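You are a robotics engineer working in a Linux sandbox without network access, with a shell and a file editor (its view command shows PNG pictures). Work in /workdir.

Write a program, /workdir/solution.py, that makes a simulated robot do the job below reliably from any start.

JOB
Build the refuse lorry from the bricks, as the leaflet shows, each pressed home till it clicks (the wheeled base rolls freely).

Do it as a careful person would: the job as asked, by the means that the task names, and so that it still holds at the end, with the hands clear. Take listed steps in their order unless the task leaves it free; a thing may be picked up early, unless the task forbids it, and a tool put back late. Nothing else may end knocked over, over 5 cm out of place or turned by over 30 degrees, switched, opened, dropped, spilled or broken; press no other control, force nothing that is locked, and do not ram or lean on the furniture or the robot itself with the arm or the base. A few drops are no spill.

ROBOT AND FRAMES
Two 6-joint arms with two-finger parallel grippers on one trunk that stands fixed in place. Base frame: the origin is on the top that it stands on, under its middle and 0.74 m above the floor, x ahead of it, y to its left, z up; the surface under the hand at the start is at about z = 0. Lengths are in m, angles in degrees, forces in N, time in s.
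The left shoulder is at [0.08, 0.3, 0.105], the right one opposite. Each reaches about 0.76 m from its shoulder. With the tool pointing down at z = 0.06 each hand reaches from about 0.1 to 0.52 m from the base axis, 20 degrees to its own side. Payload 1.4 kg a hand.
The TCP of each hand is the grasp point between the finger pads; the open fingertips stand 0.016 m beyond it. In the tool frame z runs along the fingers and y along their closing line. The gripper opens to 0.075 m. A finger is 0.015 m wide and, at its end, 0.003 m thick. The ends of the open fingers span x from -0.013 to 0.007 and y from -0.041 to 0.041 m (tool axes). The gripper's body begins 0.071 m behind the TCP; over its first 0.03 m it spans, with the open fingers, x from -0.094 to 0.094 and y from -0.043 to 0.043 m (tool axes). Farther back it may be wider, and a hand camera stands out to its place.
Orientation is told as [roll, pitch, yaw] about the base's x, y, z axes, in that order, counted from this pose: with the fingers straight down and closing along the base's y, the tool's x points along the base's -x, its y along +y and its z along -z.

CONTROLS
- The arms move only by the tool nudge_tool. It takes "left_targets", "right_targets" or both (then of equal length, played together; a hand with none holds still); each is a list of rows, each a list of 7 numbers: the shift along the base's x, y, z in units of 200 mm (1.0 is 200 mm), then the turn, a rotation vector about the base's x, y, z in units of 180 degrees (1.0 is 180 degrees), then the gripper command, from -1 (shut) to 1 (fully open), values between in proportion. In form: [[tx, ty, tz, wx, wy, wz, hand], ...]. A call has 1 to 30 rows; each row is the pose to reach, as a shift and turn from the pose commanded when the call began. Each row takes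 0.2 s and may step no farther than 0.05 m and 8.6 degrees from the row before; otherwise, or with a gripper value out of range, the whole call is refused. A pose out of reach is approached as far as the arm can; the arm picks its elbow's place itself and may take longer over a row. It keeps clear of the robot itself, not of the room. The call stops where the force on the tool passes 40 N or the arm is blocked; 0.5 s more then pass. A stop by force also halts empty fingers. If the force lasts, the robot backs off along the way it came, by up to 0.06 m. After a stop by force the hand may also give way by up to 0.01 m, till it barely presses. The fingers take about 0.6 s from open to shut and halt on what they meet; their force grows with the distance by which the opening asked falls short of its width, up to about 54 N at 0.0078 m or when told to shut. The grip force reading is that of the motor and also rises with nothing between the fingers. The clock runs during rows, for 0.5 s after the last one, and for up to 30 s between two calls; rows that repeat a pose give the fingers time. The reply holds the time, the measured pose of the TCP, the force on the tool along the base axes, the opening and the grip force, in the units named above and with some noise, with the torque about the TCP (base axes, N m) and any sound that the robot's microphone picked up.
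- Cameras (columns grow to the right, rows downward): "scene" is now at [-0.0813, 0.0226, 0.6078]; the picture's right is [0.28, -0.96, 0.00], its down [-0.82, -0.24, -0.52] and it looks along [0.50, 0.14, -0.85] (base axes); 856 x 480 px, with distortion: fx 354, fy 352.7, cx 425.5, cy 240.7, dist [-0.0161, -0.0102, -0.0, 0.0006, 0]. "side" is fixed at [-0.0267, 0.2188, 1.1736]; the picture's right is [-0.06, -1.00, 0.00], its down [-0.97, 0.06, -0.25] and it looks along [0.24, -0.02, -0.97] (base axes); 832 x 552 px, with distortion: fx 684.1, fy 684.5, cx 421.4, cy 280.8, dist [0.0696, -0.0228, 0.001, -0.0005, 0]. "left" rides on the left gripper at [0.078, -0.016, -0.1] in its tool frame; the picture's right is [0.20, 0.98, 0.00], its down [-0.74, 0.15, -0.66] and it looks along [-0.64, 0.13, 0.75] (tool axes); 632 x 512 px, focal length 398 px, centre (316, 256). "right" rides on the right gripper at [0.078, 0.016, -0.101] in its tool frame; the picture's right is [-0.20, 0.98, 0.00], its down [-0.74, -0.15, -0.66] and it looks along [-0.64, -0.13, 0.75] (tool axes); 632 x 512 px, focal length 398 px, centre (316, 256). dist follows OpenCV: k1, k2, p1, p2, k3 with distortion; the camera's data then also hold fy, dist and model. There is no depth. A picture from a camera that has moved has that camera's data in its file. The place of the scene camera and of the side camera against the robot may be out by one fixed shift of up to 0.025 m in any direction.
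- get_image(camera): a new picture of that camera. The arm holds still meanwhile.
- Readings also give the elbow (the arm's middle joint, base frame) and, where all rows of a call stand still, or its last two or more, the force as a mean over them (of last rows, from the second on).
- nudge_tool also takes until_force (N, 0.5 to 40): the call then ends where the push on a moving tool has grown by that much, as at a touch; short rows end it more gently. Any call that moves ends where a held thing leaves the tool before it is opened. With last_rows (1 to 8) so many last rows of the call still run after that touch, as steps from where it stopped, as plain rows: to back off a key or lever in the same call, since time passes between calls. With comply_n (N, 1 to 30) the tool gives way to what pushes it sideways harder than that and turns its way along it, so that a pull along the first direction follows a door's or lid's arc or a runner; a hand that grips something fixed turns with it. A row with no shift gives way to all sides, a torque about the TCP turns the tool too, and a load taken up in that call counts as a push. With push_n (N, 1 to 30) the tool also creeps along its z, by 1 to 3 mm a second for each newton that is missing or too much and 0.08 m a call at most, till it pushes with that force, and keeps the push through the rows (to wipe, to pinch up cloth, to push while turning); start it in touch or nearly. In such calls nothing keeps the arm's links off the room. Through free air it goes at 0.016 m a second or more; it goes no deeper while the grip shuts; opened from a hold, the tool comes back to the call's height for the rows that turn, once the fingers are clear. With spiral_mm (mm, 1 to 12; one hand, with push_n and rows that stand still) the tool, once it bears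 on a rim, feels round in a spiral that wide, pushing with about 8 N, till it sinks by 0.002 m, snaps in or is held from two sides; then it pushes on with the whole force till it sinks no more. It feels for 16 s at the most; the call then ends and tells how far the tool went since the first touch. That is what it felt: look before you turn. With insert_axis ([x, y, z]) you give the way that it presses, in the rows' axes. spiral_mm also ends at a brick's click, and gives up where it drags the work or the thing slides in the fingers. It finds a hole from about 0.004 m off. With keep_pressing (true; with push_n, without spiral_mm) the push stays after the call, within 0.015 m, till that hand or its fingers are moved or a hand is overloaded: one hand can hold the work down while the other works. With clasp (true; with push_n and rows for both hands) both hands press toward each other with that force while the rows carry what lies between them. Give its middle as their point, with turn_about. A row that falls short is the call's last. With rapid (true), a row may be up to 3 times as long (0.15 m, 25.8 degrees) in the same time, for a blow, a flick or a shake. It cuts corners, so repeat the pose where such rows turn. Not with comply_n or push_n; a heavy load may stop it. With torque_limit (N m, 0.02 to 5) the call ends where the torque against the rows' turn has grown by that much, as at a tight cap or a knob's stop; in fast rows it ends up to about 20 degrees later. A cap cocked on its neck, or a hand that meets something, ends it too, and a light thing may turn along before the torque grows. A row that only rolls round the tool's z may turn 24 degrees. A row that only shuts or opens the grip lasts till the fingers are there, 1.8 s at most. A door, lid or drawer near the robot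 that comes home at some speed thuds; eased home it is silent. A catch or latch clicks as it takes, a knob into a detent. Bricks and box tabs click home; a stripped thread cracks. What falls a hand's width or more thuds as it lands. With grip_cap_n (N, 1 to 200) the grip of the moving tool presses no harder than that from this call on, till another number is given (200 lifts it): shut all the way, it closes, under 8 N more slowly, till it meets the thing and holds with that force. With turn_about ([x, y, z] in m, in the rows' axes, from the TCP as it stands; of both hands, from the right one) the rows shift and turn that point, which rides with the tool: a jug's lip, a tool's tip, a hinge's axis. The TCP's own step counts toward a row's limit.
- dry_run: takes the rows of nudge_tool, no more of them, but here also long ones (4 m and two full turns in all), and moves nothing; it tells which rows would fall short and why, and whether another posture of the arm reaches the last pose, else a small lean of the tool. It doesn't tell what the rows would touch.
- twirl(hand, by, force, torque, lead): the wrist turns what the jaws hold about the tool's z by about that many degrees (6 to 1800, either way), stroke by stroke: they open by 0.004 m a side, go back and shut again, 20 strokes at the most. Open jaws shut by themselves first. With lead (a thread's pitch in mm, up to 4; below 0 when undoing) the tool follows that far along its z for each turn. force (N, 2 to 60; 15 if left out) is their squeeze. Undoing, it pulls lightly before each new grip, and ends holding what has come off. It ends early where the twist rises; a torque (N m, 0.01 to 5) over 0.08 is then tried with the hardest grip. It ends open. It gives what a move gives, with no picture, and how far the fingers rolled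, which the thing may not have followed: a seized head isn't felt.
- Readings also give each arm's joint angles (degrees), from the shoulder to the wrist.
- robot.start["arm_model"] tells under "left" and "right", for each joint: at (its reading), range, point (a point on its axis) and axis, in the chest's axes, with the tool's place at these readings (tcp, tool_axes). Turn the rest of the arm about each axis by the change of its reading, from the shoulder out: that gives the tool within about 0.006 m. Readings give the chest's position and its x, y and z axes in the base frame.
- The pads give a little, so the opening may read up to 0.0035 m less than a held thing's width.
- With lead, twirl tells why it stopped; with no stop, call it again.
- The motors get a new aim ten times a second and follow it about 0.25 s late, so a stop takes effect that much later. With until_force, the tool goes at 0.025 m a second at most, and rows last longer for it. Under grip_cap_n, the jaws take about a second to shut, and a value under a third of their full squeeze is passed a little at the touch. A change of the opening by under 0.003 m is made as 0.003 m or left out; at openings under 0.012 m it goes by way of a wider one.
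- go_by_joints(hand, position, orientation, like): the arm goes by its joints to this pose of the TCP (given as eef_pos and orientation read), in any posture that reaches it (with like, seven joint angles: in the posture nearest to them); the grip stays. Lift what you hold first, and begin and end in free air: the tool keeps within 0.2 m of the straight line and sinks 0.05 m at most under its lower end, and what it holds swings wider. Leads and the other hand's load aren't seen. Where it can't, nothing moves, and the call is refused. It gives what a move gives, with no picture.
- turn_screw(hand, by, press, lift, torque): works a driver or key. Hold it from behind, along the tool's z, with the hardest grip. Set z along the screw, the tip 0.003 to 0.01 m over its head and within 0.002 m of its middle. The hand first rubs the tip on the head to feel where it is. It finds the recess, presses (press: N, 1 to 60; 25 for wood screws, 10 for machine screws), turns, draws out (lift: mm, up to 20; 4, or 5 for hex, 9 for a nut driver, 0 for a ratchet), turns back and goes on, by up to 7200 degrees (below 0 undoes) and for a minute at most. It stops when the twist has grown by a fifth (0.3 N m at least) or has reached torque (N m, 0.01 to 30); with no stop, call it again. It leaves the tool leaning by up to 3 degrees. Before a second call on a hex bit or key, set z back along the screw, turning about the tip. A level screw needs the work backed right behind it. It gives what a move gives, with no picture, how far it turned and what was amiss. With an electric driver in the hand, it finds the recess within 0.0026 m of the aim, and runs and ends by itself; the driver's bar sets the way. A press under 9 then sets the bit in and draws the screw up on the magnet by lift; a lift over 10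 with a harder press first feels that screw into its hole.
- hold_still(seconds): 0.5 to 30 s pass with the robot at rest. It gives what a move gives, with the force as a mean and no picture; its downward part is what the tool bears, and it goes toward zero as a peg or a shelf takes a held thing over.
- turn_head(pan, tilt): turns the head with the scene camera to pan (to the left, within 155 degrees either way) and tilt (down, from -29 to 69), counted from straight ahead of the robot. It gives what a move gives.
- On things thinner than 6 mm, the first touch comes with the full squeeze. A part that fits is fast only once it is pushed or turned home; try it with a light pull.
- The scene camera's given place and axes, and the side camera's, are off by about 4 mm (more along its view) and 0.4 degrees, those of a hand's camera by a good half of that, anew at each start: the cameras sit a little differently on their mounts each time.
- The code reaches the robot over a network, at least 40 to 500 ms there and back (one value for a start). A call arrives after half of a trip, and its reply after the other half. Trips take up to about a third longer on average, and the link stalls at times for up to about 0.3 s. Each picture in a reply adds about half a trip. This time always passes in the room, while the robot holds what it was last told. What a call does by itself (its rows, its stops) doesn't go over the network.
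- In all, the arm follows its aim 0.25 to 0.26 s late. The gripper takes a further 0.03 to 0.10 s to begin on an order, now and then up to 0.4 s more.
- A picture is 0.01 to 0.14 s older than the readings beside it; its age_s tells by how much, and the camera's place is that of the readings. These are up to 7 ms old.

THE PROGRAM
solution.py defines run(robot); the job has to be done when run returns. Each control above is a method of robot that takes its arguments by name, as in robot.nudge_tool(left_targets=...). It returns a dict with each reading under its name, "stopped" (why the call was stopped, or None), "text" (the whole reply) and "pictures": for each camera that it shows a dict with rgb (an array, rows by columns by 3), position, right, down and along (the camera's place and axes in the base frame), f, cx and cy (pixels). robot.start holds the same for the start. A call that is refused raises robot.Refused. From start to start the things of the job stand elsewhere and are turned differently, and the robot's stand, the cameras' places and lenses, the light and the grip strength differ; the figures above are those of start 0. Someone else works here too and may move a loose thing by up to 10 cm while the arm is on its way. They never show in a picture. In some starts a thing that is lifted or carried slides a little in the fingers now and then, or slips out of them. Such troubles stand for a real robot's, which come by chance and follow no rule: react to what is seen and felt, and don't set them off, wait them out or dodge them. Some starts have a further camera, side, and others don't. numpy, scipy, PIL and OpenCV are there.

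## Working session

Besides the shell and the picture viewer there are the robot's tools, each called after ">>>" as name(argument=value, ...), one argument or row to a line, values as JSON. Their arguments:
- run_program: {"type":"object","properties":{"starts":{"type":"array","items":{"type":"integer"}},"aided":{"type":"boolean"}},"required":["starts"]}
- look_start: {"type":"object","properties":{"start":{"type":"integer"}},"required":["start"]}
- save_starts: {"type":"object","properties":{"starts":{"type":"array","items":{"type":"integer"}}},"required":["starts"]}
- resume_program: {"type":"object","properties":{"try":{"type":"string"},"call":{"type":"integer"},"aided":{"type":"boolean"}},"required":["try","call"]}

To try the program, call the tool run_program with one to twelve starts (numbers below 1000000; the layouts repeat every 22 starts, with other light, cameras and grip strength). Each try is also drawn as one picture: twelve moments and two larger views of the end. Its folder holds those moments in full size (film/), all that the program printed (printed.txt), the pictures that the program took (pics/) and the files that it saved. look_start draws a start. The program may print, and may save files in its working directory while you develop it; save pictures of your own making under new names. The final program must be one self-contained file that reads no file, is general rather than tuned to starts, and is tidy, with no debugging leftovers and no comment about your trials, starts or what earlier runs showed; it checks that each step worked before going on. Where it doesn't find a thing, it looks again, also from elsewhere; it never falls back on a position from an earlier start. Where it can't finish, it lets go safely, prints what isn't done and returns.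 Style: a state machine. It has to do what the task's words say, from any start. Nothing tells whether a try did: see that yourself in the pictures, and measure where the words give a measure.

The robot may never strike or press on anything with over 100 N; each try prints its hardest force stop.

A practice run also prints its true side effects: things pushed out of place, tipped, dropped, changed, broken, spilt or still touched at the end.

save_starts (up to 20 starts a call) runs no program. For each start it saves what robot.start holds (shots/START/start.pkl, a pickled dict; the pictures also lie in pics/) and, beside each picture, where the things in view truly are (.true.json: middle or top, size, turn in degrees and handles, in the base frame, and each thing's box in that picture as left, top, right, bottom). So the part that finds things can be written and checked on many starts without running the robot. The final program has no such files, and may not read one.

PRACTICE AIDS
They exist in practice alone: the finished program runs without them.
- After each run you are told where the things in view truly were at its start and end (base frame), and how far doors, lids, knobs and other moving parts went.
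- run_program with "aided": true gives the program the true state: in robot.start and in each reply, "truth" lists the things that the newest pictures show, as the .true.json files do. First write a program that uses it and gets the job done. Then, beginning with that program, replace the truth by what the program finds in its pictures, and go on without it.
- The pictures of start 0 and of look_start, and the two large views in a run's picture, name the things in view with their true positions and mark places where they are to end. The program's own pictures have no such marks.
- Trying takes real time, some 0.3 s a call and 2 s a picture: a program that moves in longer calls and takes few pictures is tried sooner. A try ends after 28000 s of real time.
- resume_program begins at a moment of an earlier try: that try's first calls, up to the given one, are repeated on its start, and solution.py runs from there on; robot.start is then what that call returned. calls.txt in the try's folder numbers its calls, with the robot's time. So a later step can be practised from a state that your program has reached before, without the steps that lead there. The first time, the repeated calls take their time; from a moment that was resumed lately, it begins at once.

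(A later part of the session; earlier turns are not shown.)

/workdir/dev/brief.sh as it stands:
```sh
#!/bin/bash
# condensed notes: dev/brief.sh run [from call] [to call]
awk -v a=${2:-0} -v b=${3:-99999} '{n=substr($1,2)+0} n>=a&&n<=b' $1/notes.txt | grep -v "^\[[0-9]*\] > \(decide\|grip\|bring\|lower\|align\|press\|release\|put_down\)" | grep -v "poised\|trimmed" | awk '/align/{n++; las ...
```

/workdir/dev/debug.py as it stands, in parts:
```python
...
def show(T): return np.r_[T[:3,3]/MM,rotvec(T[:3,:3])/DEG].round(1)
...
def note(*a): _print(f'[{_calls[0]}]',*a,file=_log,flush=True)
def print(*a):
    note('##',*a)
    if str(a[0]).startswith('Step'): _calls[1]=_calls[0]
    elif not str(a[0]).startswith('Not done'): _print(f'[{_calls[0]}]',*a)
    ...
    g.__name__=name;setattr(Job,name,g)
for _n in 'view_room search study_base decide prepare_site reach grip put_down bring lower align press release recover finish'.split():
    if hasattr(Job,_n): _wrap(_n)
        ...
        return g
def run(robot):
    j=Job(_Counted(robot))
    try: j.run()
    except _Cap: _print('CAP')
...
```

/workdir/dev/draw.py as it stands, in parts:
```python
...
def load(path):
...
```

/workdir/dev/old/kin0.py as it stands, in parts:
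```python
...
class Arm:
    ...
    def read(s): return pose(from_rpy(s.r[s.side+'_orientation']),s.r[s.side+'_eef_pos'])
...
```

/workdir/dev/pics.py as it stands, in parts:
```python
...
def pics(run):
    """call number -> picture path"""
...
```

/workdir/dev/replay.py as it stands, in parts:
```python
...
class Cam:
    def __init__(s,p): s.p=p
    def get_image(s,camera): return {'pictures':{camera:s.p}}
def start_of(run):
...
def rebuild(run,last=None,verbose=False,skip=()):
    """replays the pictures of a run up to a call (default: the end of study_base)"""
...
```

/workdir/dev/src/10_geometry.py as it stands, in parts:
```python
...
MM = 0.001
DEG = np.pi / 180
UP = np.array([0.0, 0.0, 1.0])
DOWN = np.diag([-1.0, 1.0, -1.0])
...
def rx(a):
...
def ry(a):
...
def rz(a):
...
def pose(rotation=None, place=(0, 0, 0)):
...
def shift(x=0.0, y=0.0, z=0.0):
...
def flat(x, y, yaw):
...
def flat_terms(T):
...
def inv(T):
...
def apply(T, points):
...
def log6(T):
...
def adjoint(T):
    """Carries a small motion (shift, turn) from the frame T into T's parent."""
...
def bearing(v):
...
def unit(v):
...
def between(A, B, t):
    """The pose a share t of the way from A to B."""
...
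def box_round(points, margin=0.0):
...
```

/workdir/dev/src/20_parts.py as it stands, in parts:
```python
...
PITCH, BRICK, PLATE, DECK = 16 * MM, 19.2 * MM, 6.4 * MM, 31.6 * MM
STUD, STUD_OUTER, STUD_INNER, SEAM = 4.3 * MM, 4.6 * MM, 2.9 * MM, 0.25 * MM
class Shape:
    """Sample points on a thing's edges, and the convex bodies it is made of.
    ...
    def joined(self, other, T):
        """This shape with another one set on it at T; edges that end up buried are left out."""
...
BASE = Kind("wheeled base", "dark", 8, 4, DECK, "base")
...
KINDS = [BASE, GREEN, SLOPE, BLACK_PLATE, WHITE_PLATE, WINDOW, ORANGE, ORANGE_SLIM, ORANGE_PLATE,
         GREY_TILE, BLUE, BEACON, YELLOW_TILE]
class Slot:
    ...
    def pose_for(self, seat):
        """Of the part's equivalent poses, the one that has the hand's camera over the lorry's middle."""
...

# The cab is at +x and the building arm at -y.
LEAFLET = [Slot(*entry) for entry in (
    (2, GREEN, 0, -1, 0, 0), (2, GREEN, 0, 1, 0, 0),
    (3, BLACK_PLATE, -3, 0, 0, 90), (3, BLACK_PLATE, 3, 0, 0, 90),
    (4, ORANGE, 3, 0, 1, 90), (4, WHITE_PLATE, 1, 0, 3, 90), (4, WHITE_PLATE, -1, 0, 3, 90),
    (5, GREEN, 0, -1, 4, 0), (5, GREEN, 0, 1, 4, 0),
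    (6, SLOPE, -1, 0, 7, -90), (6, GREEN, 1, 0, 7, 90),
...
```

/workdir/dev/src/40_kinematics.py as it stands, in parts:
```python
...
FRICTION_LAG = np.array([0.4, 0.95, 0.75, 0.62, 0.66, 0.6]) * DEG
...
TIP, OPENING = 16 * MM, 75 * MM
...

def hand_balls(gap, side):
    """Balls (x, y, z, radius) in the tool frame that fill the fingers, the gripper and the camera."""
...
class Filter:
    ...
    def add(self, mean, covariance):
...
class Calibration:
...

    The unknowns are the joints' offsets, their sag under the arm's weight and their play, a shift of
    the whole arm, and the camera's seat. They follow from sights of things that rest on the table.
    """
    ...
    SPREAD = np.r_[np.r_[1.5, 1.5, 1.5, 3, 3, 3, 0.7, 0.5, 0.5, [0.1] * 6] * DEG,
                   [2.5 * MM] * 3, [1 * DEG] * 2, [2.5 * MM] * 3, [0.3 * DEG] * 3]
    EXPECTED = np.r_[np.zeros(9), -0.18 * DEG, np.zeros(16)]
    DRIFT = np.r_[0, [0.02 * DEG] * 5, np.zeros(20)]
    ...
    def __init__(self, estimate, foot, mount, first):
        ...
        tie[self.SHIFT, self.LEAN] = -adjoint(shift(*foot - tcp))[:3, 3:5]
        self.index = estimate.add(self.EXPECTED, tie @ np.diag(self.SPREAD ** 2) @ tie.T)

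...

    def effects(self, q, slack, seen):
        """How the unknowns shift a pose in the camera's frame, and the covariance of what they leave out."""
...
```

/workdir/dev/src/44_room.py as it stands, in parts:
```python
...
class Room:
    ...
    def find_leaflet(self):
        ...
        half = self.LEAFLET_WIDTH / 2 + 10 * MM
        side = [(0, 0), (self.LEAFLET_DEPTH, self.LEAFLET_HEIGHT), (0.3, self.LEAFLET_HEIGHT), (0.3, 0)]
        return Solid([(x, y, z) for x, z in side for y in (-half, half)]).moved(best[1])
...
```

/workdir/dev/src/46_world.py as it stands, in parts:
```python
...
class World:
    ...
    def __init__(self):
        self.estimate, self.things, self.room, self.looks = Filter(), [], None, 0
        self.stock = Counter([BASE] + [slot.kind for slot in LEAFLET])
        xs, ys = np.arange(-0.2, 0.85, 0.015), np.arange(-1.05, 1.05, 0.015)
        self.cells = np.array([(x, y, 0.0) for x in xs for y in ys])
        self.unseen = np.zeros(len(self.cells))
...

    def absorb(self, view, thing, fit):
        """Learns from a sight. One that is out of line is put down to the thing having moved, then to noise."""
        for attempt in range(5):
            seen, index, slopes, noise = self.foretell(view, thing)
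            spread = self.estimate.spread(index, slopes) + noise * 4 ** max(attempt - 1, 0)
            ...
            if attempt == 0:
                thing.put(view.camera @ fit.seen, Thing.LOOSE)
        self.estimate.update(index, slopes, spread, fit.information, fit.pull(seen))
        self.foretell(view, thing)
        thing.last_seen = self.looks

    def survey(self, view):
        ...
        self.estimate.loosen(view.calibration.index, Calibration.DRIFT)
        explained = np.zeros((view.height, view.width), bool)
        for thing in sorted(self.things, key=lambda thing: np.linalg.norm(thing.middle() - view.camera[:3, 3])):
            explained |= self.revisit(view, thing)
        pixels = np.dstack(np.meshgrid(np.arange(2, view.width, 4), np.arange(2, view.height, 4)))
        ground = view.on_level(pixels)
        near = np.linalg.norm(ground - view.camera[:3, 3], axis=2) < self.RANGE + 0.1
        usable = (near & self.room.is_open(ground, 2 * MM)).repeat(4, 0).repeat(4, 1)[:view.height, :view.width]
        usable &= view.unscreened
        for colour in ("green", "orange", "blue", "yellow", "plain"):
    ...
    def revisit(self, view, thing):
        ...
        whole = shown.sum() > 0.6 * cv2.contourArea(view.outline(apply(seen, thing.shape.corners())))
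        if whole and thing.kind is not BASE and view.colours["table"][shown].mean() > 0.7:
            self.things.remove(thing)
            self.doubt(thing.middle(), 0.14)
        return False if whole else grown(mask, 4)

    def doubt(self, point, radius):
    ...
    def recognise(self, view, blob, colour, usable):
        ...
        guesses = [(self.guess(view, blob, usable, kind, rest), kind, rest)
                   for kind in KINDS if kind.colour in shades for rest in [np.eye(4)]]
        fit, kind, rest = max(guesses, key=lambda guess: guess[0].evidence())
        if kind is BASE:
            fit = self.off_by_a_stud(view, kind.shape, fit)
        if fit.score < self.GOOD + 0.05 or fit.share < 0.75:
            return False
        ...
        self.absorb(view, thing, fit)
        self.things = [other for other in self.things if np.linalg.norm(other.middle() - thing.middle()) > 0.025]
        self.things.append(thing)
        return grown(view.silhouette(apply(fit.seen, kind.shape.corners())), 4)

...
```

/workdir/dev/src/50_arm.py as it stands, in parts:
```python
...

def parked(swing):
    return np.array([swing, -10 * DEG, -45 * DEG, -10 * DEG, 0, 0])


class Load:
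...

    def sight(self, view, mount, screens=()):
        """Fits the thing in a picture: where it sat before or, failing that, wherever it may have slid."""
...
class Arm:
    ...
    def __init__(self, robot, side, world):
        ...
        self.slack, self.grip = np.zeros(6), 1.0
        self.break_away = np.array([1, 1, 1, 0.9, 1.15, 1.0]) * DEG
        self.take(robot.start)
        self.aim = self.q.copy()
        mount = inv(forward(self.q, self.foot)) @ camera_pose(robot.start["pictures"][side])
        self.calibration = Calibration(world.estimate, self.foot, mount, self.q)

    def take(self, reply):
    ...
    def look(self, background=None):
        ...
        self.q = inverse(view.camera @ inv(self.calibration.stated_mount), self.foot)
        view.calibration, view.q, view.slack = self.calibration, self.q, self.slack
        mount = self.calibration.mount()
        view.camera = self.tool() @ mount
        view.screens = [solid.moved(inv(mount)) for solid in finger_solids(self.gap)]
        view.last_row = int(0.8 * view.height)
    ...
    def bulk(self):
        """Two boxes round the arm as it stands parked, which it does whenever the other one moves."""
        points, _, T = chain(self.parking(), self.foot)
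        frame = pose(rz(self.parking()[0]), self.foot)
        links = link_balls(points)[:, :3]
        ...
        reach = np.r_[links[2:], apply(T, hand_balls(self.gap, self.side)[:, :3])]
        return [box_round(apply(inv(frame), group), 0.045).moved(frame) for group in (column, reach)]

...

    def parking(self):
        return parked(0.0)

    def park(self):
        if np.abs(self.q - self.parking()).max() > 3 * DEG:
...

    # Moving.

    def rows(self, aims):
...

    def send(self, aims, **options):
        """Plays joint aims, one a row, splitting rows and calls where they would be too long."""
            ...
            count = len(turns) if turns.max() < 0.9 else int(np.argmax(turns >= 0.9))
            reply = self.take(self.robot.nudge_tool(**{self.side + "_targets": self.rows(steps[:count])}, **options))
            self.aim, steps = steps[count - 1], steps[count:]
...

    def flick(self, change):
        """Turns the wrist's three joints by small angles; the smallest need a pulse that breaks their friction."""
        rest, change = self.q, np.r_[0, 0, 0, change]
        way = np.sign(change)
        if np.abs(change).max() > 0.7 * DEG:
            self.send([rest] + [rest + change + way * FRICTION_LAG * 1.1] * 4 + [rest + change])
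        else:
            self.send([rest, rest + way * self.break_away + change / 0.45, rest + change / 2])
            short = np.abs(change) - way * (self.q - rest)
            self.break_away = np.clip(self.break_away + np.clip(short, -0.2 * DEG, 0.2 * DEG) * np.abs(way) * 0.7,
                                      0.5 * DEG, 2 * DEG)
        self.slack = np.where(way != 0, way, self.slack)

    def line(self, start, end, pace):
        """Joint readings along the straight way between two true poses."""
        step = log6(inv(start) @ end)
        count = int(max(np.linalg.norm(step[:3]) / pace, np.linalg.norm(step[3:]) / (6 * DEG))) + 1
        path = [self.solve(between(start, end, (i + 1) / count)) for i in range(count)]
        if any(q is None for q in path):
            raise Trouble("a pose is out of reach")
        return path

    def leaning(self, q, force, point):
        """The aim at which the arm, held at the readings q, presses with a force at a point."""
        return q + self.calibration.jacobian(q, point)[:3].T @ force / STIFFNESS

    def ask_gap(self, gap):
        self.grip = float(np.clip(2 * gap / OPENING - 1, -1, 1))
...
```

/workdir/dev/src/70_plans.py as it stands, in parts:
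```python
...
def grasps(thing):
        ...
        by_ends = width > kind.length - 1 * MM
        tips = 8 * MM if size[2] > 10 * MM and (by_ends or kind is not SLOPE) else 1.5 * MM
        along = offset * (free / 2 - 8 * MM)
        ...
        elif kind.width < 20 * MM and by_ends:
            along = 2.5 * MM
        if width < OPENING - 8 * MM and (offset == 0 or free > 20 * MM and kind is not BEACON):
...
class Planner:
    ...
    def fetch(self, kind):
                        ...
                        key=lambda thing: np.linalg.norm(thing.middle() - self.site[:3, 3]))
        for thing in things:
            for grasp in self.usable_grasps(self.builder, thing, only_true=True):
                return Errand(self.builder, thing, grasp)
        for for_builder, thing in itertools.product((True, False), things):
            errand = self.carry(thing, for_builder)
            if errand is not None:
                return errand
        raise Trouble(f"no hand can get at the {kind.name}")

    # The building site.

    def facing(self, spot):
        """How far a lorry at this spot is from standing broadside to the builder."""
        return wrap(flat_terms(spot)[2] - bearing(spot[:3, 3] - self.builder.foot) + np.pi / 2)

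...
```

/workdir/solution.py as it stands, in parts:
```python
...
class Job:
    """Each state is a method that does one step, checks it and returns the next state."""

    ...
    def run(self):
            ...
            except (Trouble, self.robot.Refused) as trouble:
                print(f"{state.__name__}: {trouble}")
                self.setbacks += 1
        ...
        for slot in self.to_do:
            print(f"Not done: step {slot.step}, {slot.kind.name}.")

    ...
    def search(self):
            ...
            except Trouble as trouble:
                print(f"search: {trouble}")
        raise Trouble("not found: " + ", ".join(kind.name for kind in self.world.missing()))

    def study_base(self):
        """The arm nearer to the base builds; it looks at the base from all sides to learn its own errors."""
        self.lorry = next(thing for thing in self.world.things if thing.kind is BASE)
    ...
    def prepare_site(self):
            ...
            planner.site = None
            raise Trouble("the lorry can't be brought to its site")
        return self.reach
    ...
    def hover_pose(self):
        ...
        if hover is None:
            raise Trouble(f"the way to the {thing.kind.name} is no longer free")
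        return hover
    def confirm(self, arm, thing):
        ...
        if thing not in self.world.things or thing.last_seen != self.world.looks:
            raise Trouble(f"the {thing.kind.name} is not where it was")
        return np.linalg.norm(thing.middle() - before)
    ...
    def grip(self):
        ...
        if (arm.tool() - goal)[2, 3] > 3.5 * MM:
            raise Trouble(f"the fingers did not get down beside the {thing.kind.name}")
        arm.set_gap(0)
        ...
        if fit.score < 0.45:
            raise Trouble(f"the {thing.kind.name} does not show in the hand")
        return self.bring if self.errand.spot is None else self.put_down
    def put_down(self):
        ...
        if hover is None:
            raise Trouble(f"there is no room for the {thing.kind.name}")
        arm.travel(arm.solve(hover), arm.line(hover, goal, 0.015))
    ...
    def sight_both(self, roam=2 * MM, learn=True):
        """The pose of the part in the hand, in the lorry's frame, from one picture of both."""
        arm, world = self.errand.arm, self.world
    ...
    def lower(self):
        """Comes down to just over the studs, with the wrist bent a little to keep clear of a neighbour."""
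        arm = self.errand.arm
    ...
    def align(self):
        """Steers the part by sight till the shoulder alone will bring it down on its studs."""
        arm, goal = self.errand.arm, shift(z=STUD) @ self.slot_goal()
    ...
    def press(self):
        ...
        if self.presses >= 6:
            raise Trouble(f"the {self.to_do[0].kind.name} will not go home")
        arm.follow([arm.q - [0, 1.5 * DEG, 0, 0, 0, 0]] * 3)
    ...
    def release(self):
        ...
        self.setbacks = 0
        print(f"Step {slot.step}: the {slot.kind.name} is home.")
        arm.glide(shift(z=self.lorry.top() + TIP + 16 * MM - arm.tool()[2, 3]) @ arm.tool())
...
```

View /workdir/dev/t.png

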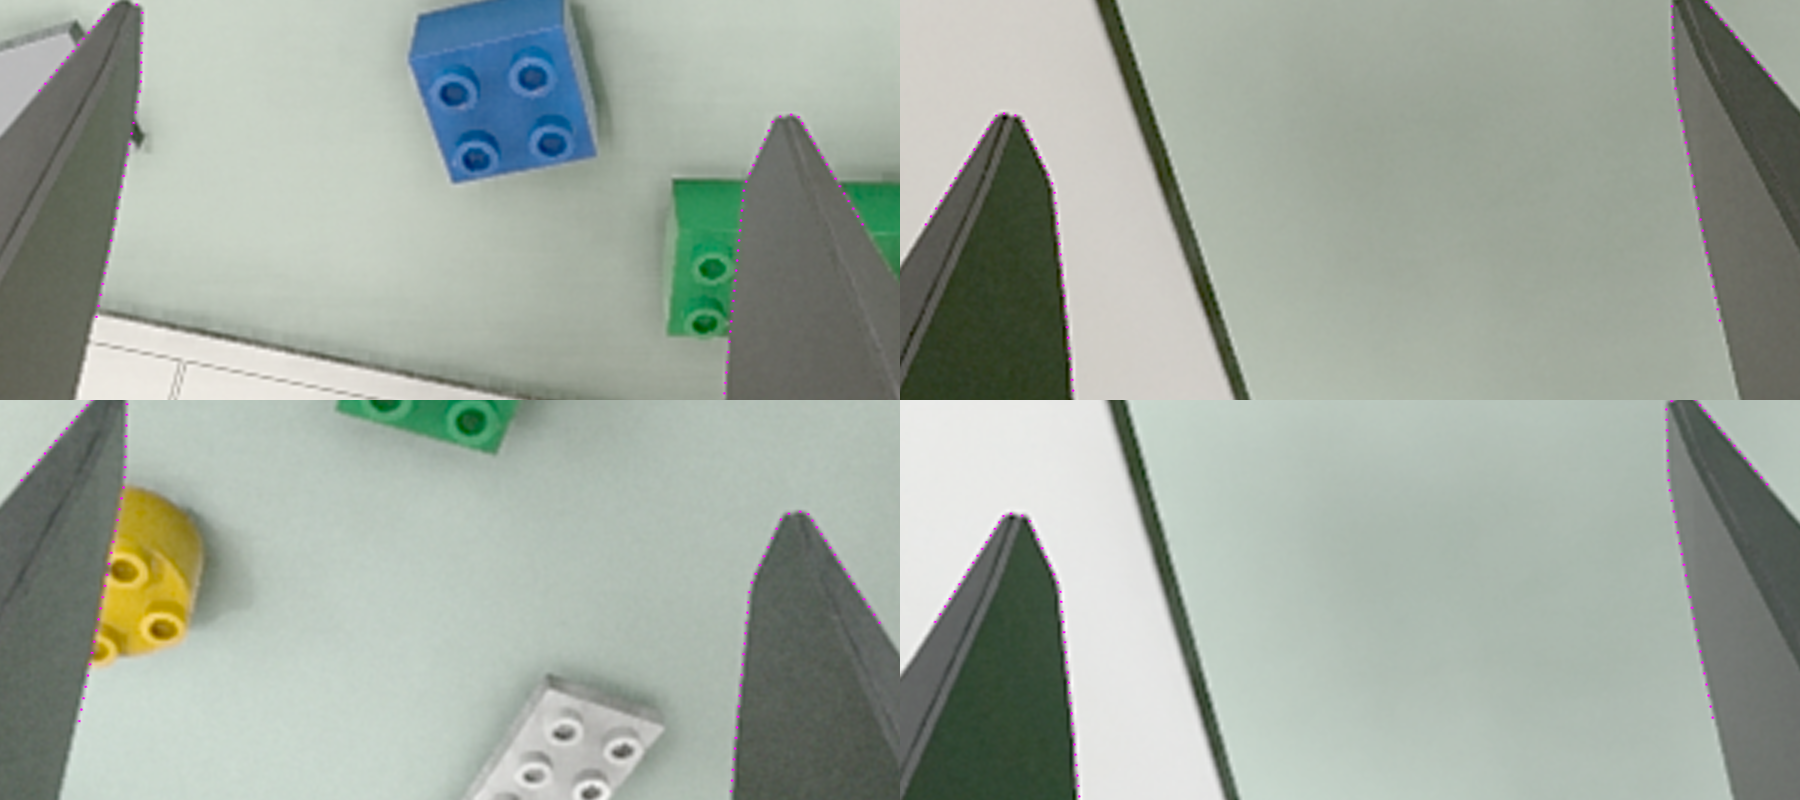

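```bash
cd /workdir
python3 - <<'E'
def sub(f,a,b,n=1):
    s=open(f).read();assert s.count(a)==n,(f,a,s.count(a));open(f,'w').write(s.replace(a,b))
G='dev/src/10_geometry.py';K='dev/src/40_kinematics.py';R='dev/src/44_room.py';W='dev/src/46_world.py';A='dev/src/50_arm.py';P='dev/src/70_plans.py'
sub(G,"min(1)\n\n\n\ndef box","min(1)\n\n\ndef box")
sub(K,'''def hand_balls(gap, side):''','''def fingertips():
    """The outline of the open fingers' ends, as the hand's camera sees it."""
    shape = Shape()
    for side in (-1, 1):
        outline = np.array([(6.3, 6.2, -4.1), (6.3, 2.6, 15.9), (5.4, 0.1, 15.7), (-5.1, -0.1, 15.2), (-23.8, 0.3, -5.7)])
        outline = outline * [MM, side * MM, MM] + [0, side * OPENING / 2, 0]
        for a, b in zip(outline, outline[1:]):
            shape.line(a, b)
    return shape


def hand_balls(gap, side):''')
sub(K,"[2.5 * MM] * 3, [1 * DEG] * 2, [2.5 * MM] * 3","[2.5 * MM] * 3, [0.6 * DEG] * 2, [2.5 * MM] * 3")
sub(K,"EXPECTED = np.r_[np.zeros(9), -0.18 * DEG, np.zeros(16)]","EXPECTED = np.r_[np.zeros(9), -0.18 * DEG, np.zeros(9), -0.8 * DEG, np.zeros(6)]")
sub(K,"self.index = estimate.add(self.EXPECTED, tie @ np.diag(self.SPREAD ** 2) @ tie.T)","self.index = estimate.add(tie @ self.EXPECTED, tie @ np.diag(self.SPREAD ** 2) @ tie.T)\n        self.fingers_seen = False")
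sub(K,"""their play, a shift of
    the whole arm, and the camera's seat. They follow from sights of things that rest on the table.""","""their play, a shift and
    a lean of the whole arm, and the camera's seat. They follow from sights of things that rest on the table.""")
sub(K,'''    def effects(self, q, slack, seen):''','''    def learn_seat(self, view):
        """Where the open fingers show in a picture tells how the camera sits on the hand."""
        shape, expected, index = fingertips(), inv(self.mount()), self.index[self.SEAT]
        slopes = -adjoint(inv(expected))
        spread = self.estimate.spread(index, slopes) + np.diag(self.FLOOR ** 2)
        fit = view.fit(shape, view.slide(shape, expected, 30)[1], expected, spread + np.diag(self.FLOOR ** 2))
        if fit.score > 0.8:
            self.estimate.update(index, slopes, spread, fit.information, fit.pull(expected))
            self.fingers_seen = True

    def effects(self, q, slack, seen):''')
sub(R,"side = [(0, 0), (self.LEAFLET_DEPTH, self.LEAFLET_HEIGHT), (0.3, self.LEAFLET_HEIGHT), (0.3, 0)]","side = [(-10 * MM, 0), (self.LEAFLET_DEPTH - 10 * MM, self.LEAFLET_HEIGHT), (0.3, self.LEAFLET_HEIGHT), (0.3, 0)]")
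sub(A,'''        view.calibration, view.q, view.slack = self.calibration, self.q, self.slack
''','''        view.calibration, view.q, view.slack = self.calibration, self.q, self.slack
        if not self.calibration.fingers_seen and self.gap > OPENING - 0.5 * MM:
            self.calibration.learn_seat(view)
''')
sub(A,"self.break_away = np.array([1, 1, 1, 0.9, 1.15, 1.0]) * DEG","self.break_away = np.tile([1, 1, 1, 0.9, 1.15, 1.0], (2, 1)) * DEG")
s=open(A).read();a=s.index("    def flick(");b=s.index("    def line(")
s=s[:a]+'''    def flick(self, change):
        """Turns the wrist's three joints by small angles; the smallest need a pulse that breaks their friction."""
        start, change = self.q, np.r_[0, 0, 0, change]
        way = np.sign(change)
        self.slack = np.where(way != 0, way, self.slack)
        if np.abs(change).max() > 0.7 * DEG:
            return self.send([start] + [start + change + way * FRICTION_LAG * 1.1] * 4 + [start + change])
        which = (way > 0).astype(int), np.arange(6)
        for _ in range(4):
            rest = self.q
            self.send([rest, rest + way * self.break_away[which] + change / 0.45, rest + change / 2])
            moved = way * (self.q - start)
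            stuck = (way != 0) & (moved < 0.35 * np.abs(change))
            short = np.where(stuck, 0.16 * DEG, 0.6 * np.clip(np.abs(change) - moved, -0.15 * DEG, 0.15 * DEG))
            self.break_away[which] = np.clip(self.break_away[which] + short * np.abs(way), 0.6 * DEG, 2 * DEG)
            note("    flick", change[3:] / DEG, (self.q - rest)[3:] / DEG, self.break_away[which][3:] / DEG)
            way, change = way * stuck, change * stuck
            if not stuck.any():
                break

    def readings(self, T):
        q = self.solve(T)
        if q is None:
            raise Trouble("a pose is out of reach")
        return q

'''+s[b:]
s=s.replace('''        path = [self.solve(between(start, end, (i + 1) / count)) for i in range(count)]
        if any(q is None for q in path):
            raise Trouble("a pose is out of reach")
        return path
''','''        return [self.readings(between(start, end, (i + 1) / count)) for i in range(count)]
''')
s=s.replace('''    def parking(self):
        return parked(0.0)

''','').replace("self.parking()[0]","0").replace("self.parking()","PARKED").replace('''def parked(swing):
    return np.array([swing, -10 * DEG, -45 * DEG, -10 * DEG, 0, 0])
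''','''PARKED = np.array([0, -10, -45, -10, 0, 0]) * DEG
''').replace('''        frame = pose(rz(0), self.foot)
''','').replace("box_round(apply(inv(frame), group), 0.045).moved(frame)","box_round(group, 0.045)")
s=s.replace('''    # Moving.
''','''    def vantage(self, point, twist, pitch, roll=0, distance=0.075):
        """Free readings from which the camera has a point before the fingertips; or None."""
        R = rz(bearing(point - self.foot)) @ ry(pitch * DEG) @ rx(roll * DEG) @ rz(twist * DEG) @ DOWN
        q = self.solve(pose(R, point - R @ [0, 0, distance]))
        free = q is not None and self.clearance(q, self.balls(), self.obstacles(15 * MM), self.FLOOR) > 0
        return q if free else None

    def rise(self, height):
        """Lifts the hand straight up or, where that is out of reach, by the shoulder alone."""
        try:
            path = self.line(self.tool(), shift(z=height) @ self.tool(), 0.01)
        except Trouble:
            lever = np.linalg.norm((self.tool()[:3, 3] - self.foot)[:2])
            path = joint_path([self.q, self.q - [0, height / max(lever, 0.25), 0, 0, 0, 0]])
        self.follow(path)

    # Moving.
''')
open(A,'w').write(s)
sub(W,'''    def absorb(self, view, thing, fit):
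        """Learns from a sight. One that is out of line is put down to the thing having moved, then to noise."""
        for attempt in range(5):
''','''    def hunt(self, view, thing):
        """Fits a thing that has been lost, anywhere in the upper part of a picture and at any turn."""
        level, starts = thing.top() / 2, []
        for turn in np.arange(0, 2 * np.pi, 7.5 * DEG):
            pixel = np.array([view.width / 2, view.height / 4])
            for reach in (180, 40):
                seen = inv(view.camera) @ flat(*view.on_level(pixel, level)[:2], turn)
                score, slid = view.slide(thing.shape, seen, reach)
                pixel = view.project(apply(slid, UP * level))
            starts.append((score, slid, seen))
        loose = freedom(thing.rest, 20 * MM) + np.diag(Calibration.FLOOR ** 2) * 25
        fits = [view.fit(thing.shape, slid, seen, loose) for _, slid, seen in sorted(starts, key=lambda s: -s[0])[:5]]
        return self.off_by_a_stud(view, thing.shape, max(fits, key=Fit.evidence))

    def absorb(self, view, thing, fit):
        """Learns from a sight. One that is out of line is put down to the thing having moved, then to the arm."""
        for attempt in range(5):
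''')
sub(W,'''                thing.put(view.camera @ fit.seen, Thing.LOOSE)
''','''                thing.put(view.camera @ fit.seen, Thing.LOOSE)
            elif fit.score > 0.75 and fit.count > 150:
                self.estimate.loosen(view.calibration.index, Calibration.DRIFT * 15)
''')
sub(W,'''        self.stock = Counter([BASE] + [slot.kind for slot in LEAFLET])
''','''        self.stock = Counter([BASE] + [slot.kind for slot in LEAFLET])
        self.lost_lorry = None
''')
sub(W,'''        explained = np.zeros((view.height, view.width), bool)
''','''        explained = np.zeros((view.height, view.width), bool)
        if self.lost_lorry is not None:
            fit = self.hunt(view, self.lost_lorry)
            if fit.score > self.GOOD + 0.05 and fit.share > 0.6:
                self.lost_lorry.put(view.camera @ fit.seen, Thing.LOOSE)
                self.things.append(self.lost_lorry)
                self.lost_lorry = None
''')
sub(W,'''        if whole and thing.kind is not BASE and view.colours["table"][shown].mean() > 0.7:
            self.things.remove(thing)
            self.doubt(thing.middle(), 0.14)
        return False if whole else grown(mask, 4)
''','''        if whole and thing.kind is not BASE:
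            thing.last_seen = -1
            if view.colours["table"][shown].mean() > 0.7:
                self.forget(thing)
            return False
        return grown(mask, 4)

    def forget(self, thing):
        if thing in self.things:
            self.things.remove(thing)
        if thing.kind is BASE:
            self.lost_lorry = thing
        self.doubt(thing.middle(), 0.14)
''')
sub(W,'''                   for kind in KINDS if kind.colour in shades for rest in [np.eye(4)]]
''','''                   for kind in KINDS if kind.colour in shades for rest in [np.eye(4)]
                   if self.stock[kind] and not (kind is BASE and self.base_found)]
        if not guesses:
            return False
''')
sub(W,'''        self.lost_lorry = None
        xs,''','''        self.base_found, self.lost_lorry = False, None
        xs,''')
sub(W,'''        self.things = [other for other in self.things if np.linalg.norm(other.middle() - thing.middle()) > 0.025]
''','''        self.things = [other for other in self.things
                       if other.kind is BASE or np.linalg.norm(other.middle() - thing.middle()) > 0.025]
''')
sub(P,"tips = 8 * MM if size[2] > 10 * MM","tips = 9 * MM if size[2] > 10 * MM")
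sub(P,"along = 2.5 * MM","along = 1.0 * MM")
sub(P,'''        raise Trouble(f"no hand can get at the {kind.name}")
''','''        for thing in things:
            errand = self.make_room(thing)
            if errand is not None:
                return errand
        self.failures.clear()
        raise Trouble(f"no hand can get at the {kind.name}")

    def make_room(self, thing):
        """An errand that takes away one of a thing's neighbours."""
        others = [(np.linalg.norm(other.middle() - thing.middle()), other) for other in self.world.things
                  if other is not thing and other.kind is not BASE]
        errands = (self.carry(other, False) for distance, other in sorted(others, key=lambda pair: pair[0]) if distance < 0.12)
        return next((errand for errand in errands if errand is not None), None)
''')
E
cat > dev/src/80_job.py <<'E'


# ---------------------------------------------------------------- the job, as a state machine

class Job:
    """Each state is a method that does one step, checks it and returns the next state."""

    HOVER = STUD + 5 * MM
    PROUD = 3.2 * MM

    def __init__(self, robot):
        self.robot, self.world = robot, World()
        self.arms = [Arm(robot, side, self.world) for side in ("left", "right")]
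        self.arms[0].other, self.arms[1].other = self.arms[::-1]
        self.scouts, self.planner, self.lorry, self.errand = None, None, None, None
        self.to_do = list(LEAFLET)
        self.site_ready = False
        self.setbacks = self.errands = self.presses = 0
        self.trim, self.stoop, self.let_go_at = np.zeros(3), 0.0, None

    def run(self):
        state = self.view_room
        while state is not None:
            try:
                state = state()
            except (Trouble, self.robot.Refused) as trouble:
                print(f"{state.__name__}: {trouble}")
                self.setbacks += 1
                state = self.recover if self.setbacks < 12 else None
        for slot in self.to_do:
            print(f"Not done: step {slot.step}, {slot.kind.name}.")

    # Getting to know the table.

    def view_room(self):
        for arm in self.arms:
            arm.follow(joint_path([arm.q, tucked(arm.q[0]), PARKED]))
        views = []
        for pan in (-35, 5, 45):
            self.robot.turn_head(pan=pan, tilt=52)
            views.append(View(self.robot.get_image(camera="scene")["pictures"]["scene"]))
        world = self.world
        world.room = Room(views, [arm.foot for arm in self.arms])
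        bare = np.any([view.sample(~grown(~view.colours["table"], 2), world.cells) for view in views], axis=0)
        world.unseen = np.where(bare, 0.15, 1.0) * world.room.is_open(world.cells, 8 * MM)
        self.scouts = [Scout(arm) for arm in self.arms]
        return self.search

    def search(self):
        for _ in range(60):
            if not self.world.missing():
                return self.study_base if self.planner is None else self.decide
            (gain, number), (other_gain, other_number) = (scout.best() for scout in self.scouts)
            if other_gain > 4 * gain:
                self.scouts.reverse()
                gain, number = other_gain, other_number
            if gain < 0.3:
                self.world.doubt(np.zeros(3), 2.0)
                continue
            try:
                self.scouts[0].visit(number)
            except Trouble as trouble:
                note(f"search: {trouble}")
        raise Trouble("not found: " + ", ".join(kind.name for kind in self.world.missing()))

    def study_base(self):
        """The arm nearer to the base builds; it looks at the base from all sides to learn its own errors."""
        self.lorry = next(thing for thing in self.world.things if thing.kind is BASE)
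        self.world.base_found = True
        arm = min(self.arms, key=lambda arm: np.linalg.norm(self.lorry.middle() - arm.foot))
        self.planner = Planner(self.world, arm)
        self.world.room.register(self.world.things)
        arm.other.park()
        for angles in ((0, -10, 0), (-50, -25, 15), (-95, -8, -15), (40, -30, -15), (95, -8, 15)):
            q = arm.vantage(self.lorry.middle() + DECK * UP, *angles)
            if q is not None:
                arm.travel(q)
                self.world.survey(arm.look())
        return self.decide

    # Deciding what comes next.

    def decide(self):
        planner, self.errand = self.planner, None
        if not self.to_do:
            return self.finish
        if self.world.missing():
            return self.search
        self.errands += 1
        if self.errands > 40:
            return None
        if self.lorry.shape is BASE.shape and abs(planner.facing(self.lorry.spot())) > np.pi / 2:
            self.lorry.put(self.lorry.place() @ flat(0, 0, np.pi), Thing.LOOSE / 10)
        if self.site_ready and not (abs(planner.facing(self.lorry.spot())) < 35 * DEG
                                    and planner.serves(self.lorry.spot(), self.to_do[:1], -5 * MM)):
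            self.site_ready, planner.site = False, None
        if not self.site_ready:
            return self.prepare_site
        planner.site = self.lorry.spot()
        self.errand = planner.fetch(self.to_do[0].kind)
        return self.reach

    def prepare_site(self):
        planner = self.planner
        if planner.site is None:
            planner.site = planner.choose_site(self.lorry, self.to_do)
        for thing in planner.in_the_way(planner.site):
            self.errand = planner.carry(thing, False)
            if self.errand is not None:
                return self.reach
        miss = flat_terms(inv(planner.site) @ self.lorry.spot())
        if np.hypot(*miss[:2]) < 15 * MM and abs(miss[2]) < 10 * DEG:
            self.site_ready = True
            return self.decide
        self.errand = planner.shift_lorry(self.lorry, planner.site)
        if self.errand is None:
            planner.site = None
            raise Trouble("the lorry can't be brought to its site")
        return self.reach

    # Taking a thing and putting it down.

    def hover_pose(self):
        arm, thing, grasp = self.errand.arm, self.errand.thing, self.errand.grasp
        hover = arm.hover_for(thing.spot() @ grasp.tool, rise_over(thing, grasp), arm.balls(grasp.opening),
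                              arm.obstacles(1 * MM, [thing]))
        if hover is None:
            raise Trouble(f"the way to the {thing.kind.name} is no longer free")
        return hover

    def confirm(self, arm, thing):
        """Looks again to make sure that the thing is still there, and tells how far off it was."""
        before = thing.middle()
        self.world.survey(arm.look())
        if thing not in self.world.things or thing.last_seen != self.world.looks:
            self.world.forget(thing)
            raise Trouble(f"the {thing.kind.name} is not where it was")
        return np.linalg.norm(thing.middle() - before)

    def spoil_grasp(self, why):
        arm, thing, grasp = self.errand.arm, self.errand.thing, self.errand.grasp
        self.planner.failures.append((arm.side, thing.spot() @ grasp.tool))
        raise Trouble(f"{why} ({thing.kind.name})")

    def reach(self):
        arm, thing, grasp = self.errand.arm, self.errand.thing, self.errand.grasp
        arm.other.park()
        arm.ask_gap(grasp.opening)
        hover = self.hover_pose()
        try:
            arm.travel(arm.readings(hover), arm.line(hover, thing.spot() @ grasp.tool, 0.015))
        except Trouble as trouble:
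            self.spoil_grasp(trouble)
        return self.decide if self.confirm(arm, thing) > 15 * MM else self.descend

    def descend(self):
        """Stops just over the thing for a last look and a trim, then puts the fingers down beside it."""
        arm, thing, grasp = self.errand.arm, self.errand.thing, self.errand.grasp
        hover, goal = self.hover_pose(), thing.spot() @ grasp.tool
        back = (hover - goal)[:3, 3] / rise_over(thing, grasp)
        poised = shift(*back * (thing.top() + 6 * MM - grasp.tips))
        arm.glide(poised @ goal, 0.008)
        if self.confirm(arm, thing) > 8 * MM:
            arm.glide(hover)
            return self.decide
        goal = thing.spot() @ grasp.tool
        note("poised", show(inv(poised @ goal) @ arm.tool()))
        for _ in range(3):
            aside = log6(inv(poised @ goal) @ arm.tool())[1]
            if abs(aside) < 1.2 * MM:
                break
            arm.flick(arm.correction(arm.tool(), arm.tool() @ shift(y=-aside))[1:])
        bent = (arm.q - arm.readings(poised @ goal)) * [1, 0, 0, 0, 1, 1]
        note("trimmed", show(inv(poised @ goal) @ arm.tool()))
        low = shift(z=-3 * MM if grasp.tips < 3 * MM else 0) @ goal
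        arm.follow([q + bent for q in arm.line(poised @ goal, low, 0.005)])
        note("down", show(inv(goal) @ arm.tool()), arm.force)
        if (arm.tool() - goal)[2, 3] > (2.2 * MM if grasp.tips < 3 * MM else 5 * MM):
            self.spoil_grasp("the fingers did not get down")
        return self.grip

    def grip(self):
        arm, thing, grasp = self.errand.arm, self.errand.thing, self.errand.grasp
        hover = self.hover_pose()
        arm.set_gap(0)
        if abs(arm.gap + 1.5 * MM - grasp.width) > 2.5 * MM:
            self.spoil_grasp(f"the fingers closed to {arm.gap / MM:.0f} mm")
        arm.load = Load(thing, inv(arm.tool()) @ thing.place())
        arm.load.seat[1, 3] = 0
        self.world.things.remove(thing)
        arm.glide(hover, 0.012)
        fit = arm.look().load
        note("held", arm.gap, round(fit.score, 2), show(grasp.tool @ arm.load.seat @ inv(thing.rest)))
        if fit.score < 0.45:
            raise Trouble(f"the {thing.kind.name} does not show in the hand")
        return self.bring if self.errand.spot is None else self.put_down

    def put_down(self):
        arm, thing, grasp, spot = self.errand.arm, self.errand.thing, self.errand.grasp, self.errand.spot

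        def way():
            goal = spot @ thing.rest @ inv(arm.load.seat)
            hover = arm.hover_for(goal, rise_over(thing, grasp), arm.balls(grasp.opening), arm.obstacles(3 * MM))
            if hover is None:
                raise Trouble(f"there is no room for the {thing.kind.name}")
            return goal, hover

        goal, hover = way()
        try:
            arm.travel(arm.readings(hover), arm.line(hover, goal, 0.015))
        except Trouble:
            self.planner.failures.append((arm.side, goal))
            raise
        self.world.survey(arm.look())
        goal, hover = way()
        near = between(goal, hover, 0.25)
        arm.follow(arm.line(arm.tool(), near, 0.012) + arm.line(near, shift(z=-2.5 * MM) @ goal, 0.004))
        note("put", show(inv(goal) @ arm.tool()), arm.force)
        thing.put(arm.tool() @ arm.load.seat, Thing.LOOSE / 10)
        self.world.things.append(thing)
        arm.load = None
        arm.set_gap(grasp.opening)
        arm.glide(hover)
        self.confirm(arm, thing)
        return self.decide

    # Building a part in.

    def slot_goal(self):
        return self.to_do[0].pose_for(self.errand.arm.load.seat)

    def clear_height(self):
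        return self.lorry.top() + 14 * MM - self.to_do[0].pose[2, 3]

    def tool_at(self, height):
        return self.lorry.place() @ shift(z=height) @ self.slot_goal() @ inv(self.errand.arm.load.seat)

    def sight_both(self, roam=2 * MM, strain=0.0):
        """The pose of the part in the hand, in the lorry's frame, from one picture of both."""
        arm, world = self.errand.arm, self.world
        view = arm.look(self.lorry)
        fit = world.find(view, self.lorry, roam, strain)
        if roam > 5 * MM:
            fit = world.off_by_a_stud(view, self.lorry.shape, fit)
        self.scores = round(fit.score, 2), round(view.load.score, 2), round(view.load.share, 2)
        if fit.score < 0.55:
            raise Trouble(f"the lorry is not where it was {self.scores}")
        if not strain:
            world.estimate.loosen(self.lorry.index, Thing.LOOSE / 50)
            world.absorb(view, self.lorry, fit)
        return inv(fit.seen) @ view.load.seen

    def bring(self):
        arm = self.errand.arm
        if not arm.load.sits_well():
            raise Trouble(f"the {self.to_do[0].kind.name} sits badly in the fingers")
        arm.travel(arm.readings(self.tool_at(self.clear_height())))
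        self.sight_both(12 * MM)
        return self.lower if arm.load.sits_well() else self.bring

    def lower(self):
        """Comes down to just over the studs, with the wrist bent a little to keep clear of a neighbour."""
        arm, slot = self.errand.arm, self.to_do[0]
        part = arm.tool() @ arm.load.seat
        aside = shift(*self.lorry.place()[:3, :3] @ slot.open_side() * 3.5 * MM)
        bend = np.r_[0, 0, 0, arm.correction(part, aside @ part)[1:]]
        start = min((inv(self.lorry.place()) @ part)[2, 3] - slot.pose[2, 3], self.clear_height())
        path = arm.line(self.tool_at(start), self.tool_at(self.HOVER), 0.007)
        arm.follow([q + bend for q in path[:1] * 2 + path])
        arm.settle()
        self.trim = slot.open_side() * 0.25 * MM
        return self.align

    def align(self):
        """Steers the part by sight till the shoulder alone will bring it down on its studs."""
        arm, goal = self.errand.arm, shift(*self.trim + STUD * UP) @ self.slot_goal()
        levers = np.array([0.25, 0.18, 0.044])
        for attempt in range(10):
            relative = self.sight_both()
            change = arm.correction(self.lorry.place() @ relative, self.lorry.place() @ goal)
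            miss = np.abs(change[1:] * levers)
            note("  align", change[1:] * levers / MM, "h", round((relative - goal)[2, 3] / MM, 1), show(inv(goal) @ relative)[3:5], self.scores)
            if (relative - goal)[2, 3] < 1.2 * MM:
                arm.lift_a_little(3 * MM)
            elif miss.max() > (0.25 + 0.025 * attempt) * MM:
                arm.flick(change[1:] * (miss > 0.2 * MM))
            else:
                self.stoop = change[0]
                return self.press
        return self.start_over

    def press(self):
        arm, goal = self.errand.arm, self.slot_goal()
        self.presses += 1
        q = arm.q + [0, self.stoop + 1.1 * DEG, 0, 0, 0, 0]
        point = (self.lorry.place() @ goal)[:3, 3]
        forces = (0, 0, 4, 8, 8, 8, 8, 8, 14, 20, 26, 31, 35, 35, 35, 35)
        arm.send([arm.q, (arm.q + q) / 2] + [arm.leaning(q, -UP * force, point) for force in forces], may_stop=True)
        force = arm.force
        arm.send([q, arm.q])
        relative = self.sight_both(strain=1 * MM)
        note("  hard", show(shift(*-goal[:3, 3]) @ relative @ inv(pose(goal[:3, :3]))), force, arm.force, self.scores)
        miss = (relative - goal)[:3, 3]
        if miss[2] < self.PROUD / 2:
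            return self.release
        seated = arm.q
        arm.lift_a_little(5 * MM)
        if (self.sight_both(strain=3 * MM) - goal)[2, 3] < miss[2] + 1.5 * MM:
            note("  came along")
            arm.follow([seated] * 3)
            return self.release
        if self.presses % 3 == 0:
            return self.start_over
        self.trim = self.trim - np.clip(miss * [0.7, 0.7, 0], -0.5 * MM, 0.5 * MM)
        return self.align

    def start_over(self):
        """Takes the part back up, where it is in full view, for a fresh approach or a fresh grip."""
        arm = self.errand.arm
        arm.glide(self.tool_at(self.clear_height()))
        arm.load.reference = None
        self.setbacks += 1
        if self.setbacks % 2 == 0:
            raise Trouble(f"the {self.to_do[0].kind.name} will not go home")
        self.sight_both(12 * MM)
        return self.bring

    def release(self):
        arm = self.errand.arm
        self.let_go_at = inv(self.lorry.place()) @ arm.tool()
        arm.load = None
        arm.set_gap(self.errand.grasp.opening)
        arm.rise(max(self.lorry.top() + TIP + 16 * MM - arm.tool()[2, 3], 35 * MM))
        return self.inspect

    def inspect(self):
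        """Looks from the side at the part just built in: is it home, or does it stand proud?"""
        arm, slot, world, lorry = self.errand.arm, self.to_do[0], self.world, self.lorry
        shape, lorry.shape = lorry.shape, lorry.shape.joined(slot.kind.shape, slot.pose)
        point = apply(lorry.place(), slot.pose[:3, 3] * [0.6, 0, 1] + slot.kind.height * UP)
        stances = (arm.vantage(point, twist, pitch) for twist in (0, 30, -30) for pitch in (-20, -28, -12))
        q = next((q for q in stances if q is not None), None)
        if q is not None:
            arm.travel(q)
        view = arm.look()
        fit = world.find(view, lorry, 8 * MM)
        whole, lorry.shape = lorry.shape, shape
        snug = np.diag(np.square([0.3 * MM] * 3 + [0.3 * DEG] * 3))
        fit = view.fit(shape, fit.seen, fit.seen, snug * 9, [s.moved(fit.seen @ slot.pose) for s in slot.kind.shape.solids])
        screens = [solid.moved(fit.seen @ shift(y=0.0)) for solid in shape.solids]
        places = [fit.seen @ shift(z=height) @ slot.pose for height in (0, self.PROUD, STUD)]
        fits = [view.fit(slot.kind.shape, place, place, snug, screens, (2, 2)) for place in places]
        note("  inspect", round(fit.score, 2), [round(f.score, 2) for f in fits], fits[0].count, q is not None)
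        if max(fits[1].score, fits[2].score) > fits[0].score:
            print("stands proud")
        lorry.shape = whole
        world.stock[slot.kind] -= 1
        self.to_do.pop(0)
        self.setbacks = self.errands = self.presses = 0
        print(f"Step {slot.step}: the {slot.kind.name} is home.")
        world.estimate.loosen(lorry.index, Thing.LOOSE / 10)
        world.survey(view)
        return self.decide

    # Setbacks and the end.

    def recover(self):
        """Gets the hand clear; a thing that it still holds is put down, one that fell is looked for."""
        if self.errand is None:
            return self.search
        arm, thing, grasp = self.errand.arm, self.errand.thing, self.errand.grasp
        arm.settle()
        if arm.load is not None and abs(arm.gap - grasp.width) > 6 * MM:
            print(f"The {thing.kind.name} has fallen.")
            thing.put(arm.tool() @ arm.load.seat, Thing.LOOSE)
            self.world.forget(thing)
            arm.load = None
        if arm.load is None:
            arm.set_gap(grasp.opening)
        if arm.clearance(arm.q, arm.balls(), arm.obstacles(15 * MM), Arm.FLOOR) < -5 * MM:
            arm.rise(50 * MM)
        self.world.survey(arm.look())
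        if arm.load is None:
            return self.decide
        self.errand.spot = self.planner.spot_for(arm, arm.load, grasp, False)
        if self.errand.spot is None:
            raise Trouble(f"there is nowhere to put the {thing.kind.name}")
        return self.put_down

    def finish(self):
        for arm in self.arms:
            arm.park()
        return None


def run(robot):
    Job(robot).run()
E
python3 - <<'E'
def sub(f,a,b,n=1):
    s=open(f).read();assert s.count(a)==n,(f,a,s.count(a));open(f,'w').write(s.replace(a,b))
A='dev/src/50_arm.py';PA='dev/src/20_parts.py';D='dev/debug.py'
sub(PA,'''

# The cab is at''','''
    def open_side(self):
        """The level direction away from the parts that already stand beside this one; nil where none do."""
        body = box_round(apply(self.pose, self.kind.shape.solids[0].corners), np.array([1, 1, -1]) * MM).corners
        for built in LEAFLET[:LEAFLET.index(self)]:
            corners = apply(built.pose, built.kind.shape.solids[0].corners)
            if (corners.min(0) < body.max(0)).all() and (corners.max(0) > body.min(0)).all():
                return unit((self.pose - built.pose)[:3, 3] * np.abs(self.camera_side))
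        return np.zeros(3)


# The cab is at''')
sub(A,'''    def sight(self, view, mount, screens=()):''','''    def sits_well(self):
        """Whether a part is held squarely enough, and near enough to its middle, to be built in."""
        kind, tool = self.thing.kind, inv(self.seat)
        tips = apply(tool, TIP * UP)
        aside = -tips[:2] @ tool[:2, 0]
        low, high = (5 * MM, 15 * MM) if kind.height > PLATE else (-2.5 * MM, 4 * MM)
        near, far = (-2 * MM, 4.5 * MM) if kind.width < 20 * MM else (-7 * MM, 7 * MM)
        return tool[2, 2] < -np.cos(5 * DEG) and low < tips[2] < high and near < aside < far

    def sight(self, view, mount, screens=()):''')
sub(A,"def send(self, aims, **options):","def send(self, aims, may_stop=False):")
sub(A,'''self.rows(steps[:count])}, **options))''','''self.rows(steps[:count])}))''')
sub(A,'''                self.aim = self.q.copy()
                raise Trouble''','''                self.aim = self.q.copy()
                if may_stop:
                    return self.settle()
                raise Trouble''')
sub(A,'''    def flick(self, change):''','''    def lift_a_little(self, height):
        lever = np.linalg.norm((self.tool()[:3, 3] - self.foot)[:2])
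        self.follow([self.q - [0, height / lever, 0, 0, 0, 0]] * 3)
        self.settle()

    def flick(self, change):''')
sub(D,"reach grip put_down bring lower align press release recover finish","reach descend grip put_down bring lower align press start_over release inspect recover finish")
sub(D,"def run(robot):\n","def run(robot):\n    pickle.dump({k:(v if k!='pictures' else {c:{a:b for a,b in p.items() if a!='rgb'} for c,p in v.items()}) for k,v in robot.start.items()},open('start.pkl','wb'))\n")
sub(D,"    if str(a[0]).startswith('Step')","    a=[str(x)[:70] for x in a]\n    if str(a[0]).startswith('Step')")
s=open('dev/brief.sh').read().replace("decide\\|grip","decide\\|descend\\|inspect\\|grip").replace('"poised\\|trimmed"','"poised\\|trimmed\\|flick\\|Not done"');open('dev/brief.sh','w').write(s)
E
python3 dev/build.py dev/debug.py && python3 -m pyflakes solution.py 2>&1 | head; python3 - <<'E'
import sys;sys.path.insert(0,'/workdir/dev')
from replay import *
for s in LEAFLET: print(s.kind.name[:8],s.open_side(),end='; ')
w,L,R,v=rebuild('runs/027_start0');print(L.calibration.fingers_seen,R.calibration.fingers_seen,len(w.things))
lor=[t for t in w.things if t.kind is BASE][0];lor.put(flat(.362,.205,-108*DEG),Thing.LOOSE)
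for s in LEAFLET:
    lor.shape=lor.shape.joined(s.kind.shape,s.pose);w.things=[lor]
    point = apply(lor.place(), s.pose[:3, 3] * [0.6, 0, 1] + s.kind.height * UP)
    print([L.vantage(point,0,p) is not None for p in(-20,-28,-12)],end='')
E
```

```text
python3.13: No module named pyflakes
green 2x [0. 0. 0.]; green 2x [0. 1. 0.]; black pl [-1.  0.  0.]; black pl [1. 0. 0.]; orange 2 [1. 0. 0.]; white pl [-1.  0.  0.]; white pl [-1.  0.  0.]; green 2x [0. 0. 0.]; green 2x [0. 1. 0.]; green sl [0. 0. 0.]; green 2x [1. 0. 0.]; orange 1 [1. 0. 0.]; orange 1 [1. 0. 0.]; window f [1. 0. 0.]; grey til [0. 0. 0.]; orange p [1. 0. 0.]; blue 2x2 [-1.  0.  0.]; blue 2x2 [-1.  0.  0.]; yellow t [-1.  0.  0.]; yellow r [0. 0. 0.]; True True 21
[True, True, True][True, True, True][True, True, True][True, True, True][True, True, True][True, True, True][True, True, True][True, True, True][True, True, True][True, True, True][True, True, True][True, True, True][True, True, True][True, True, True][True, True, True][True, True, True][False, False, False][True, True, True][True, True, True][True, True, True]
```

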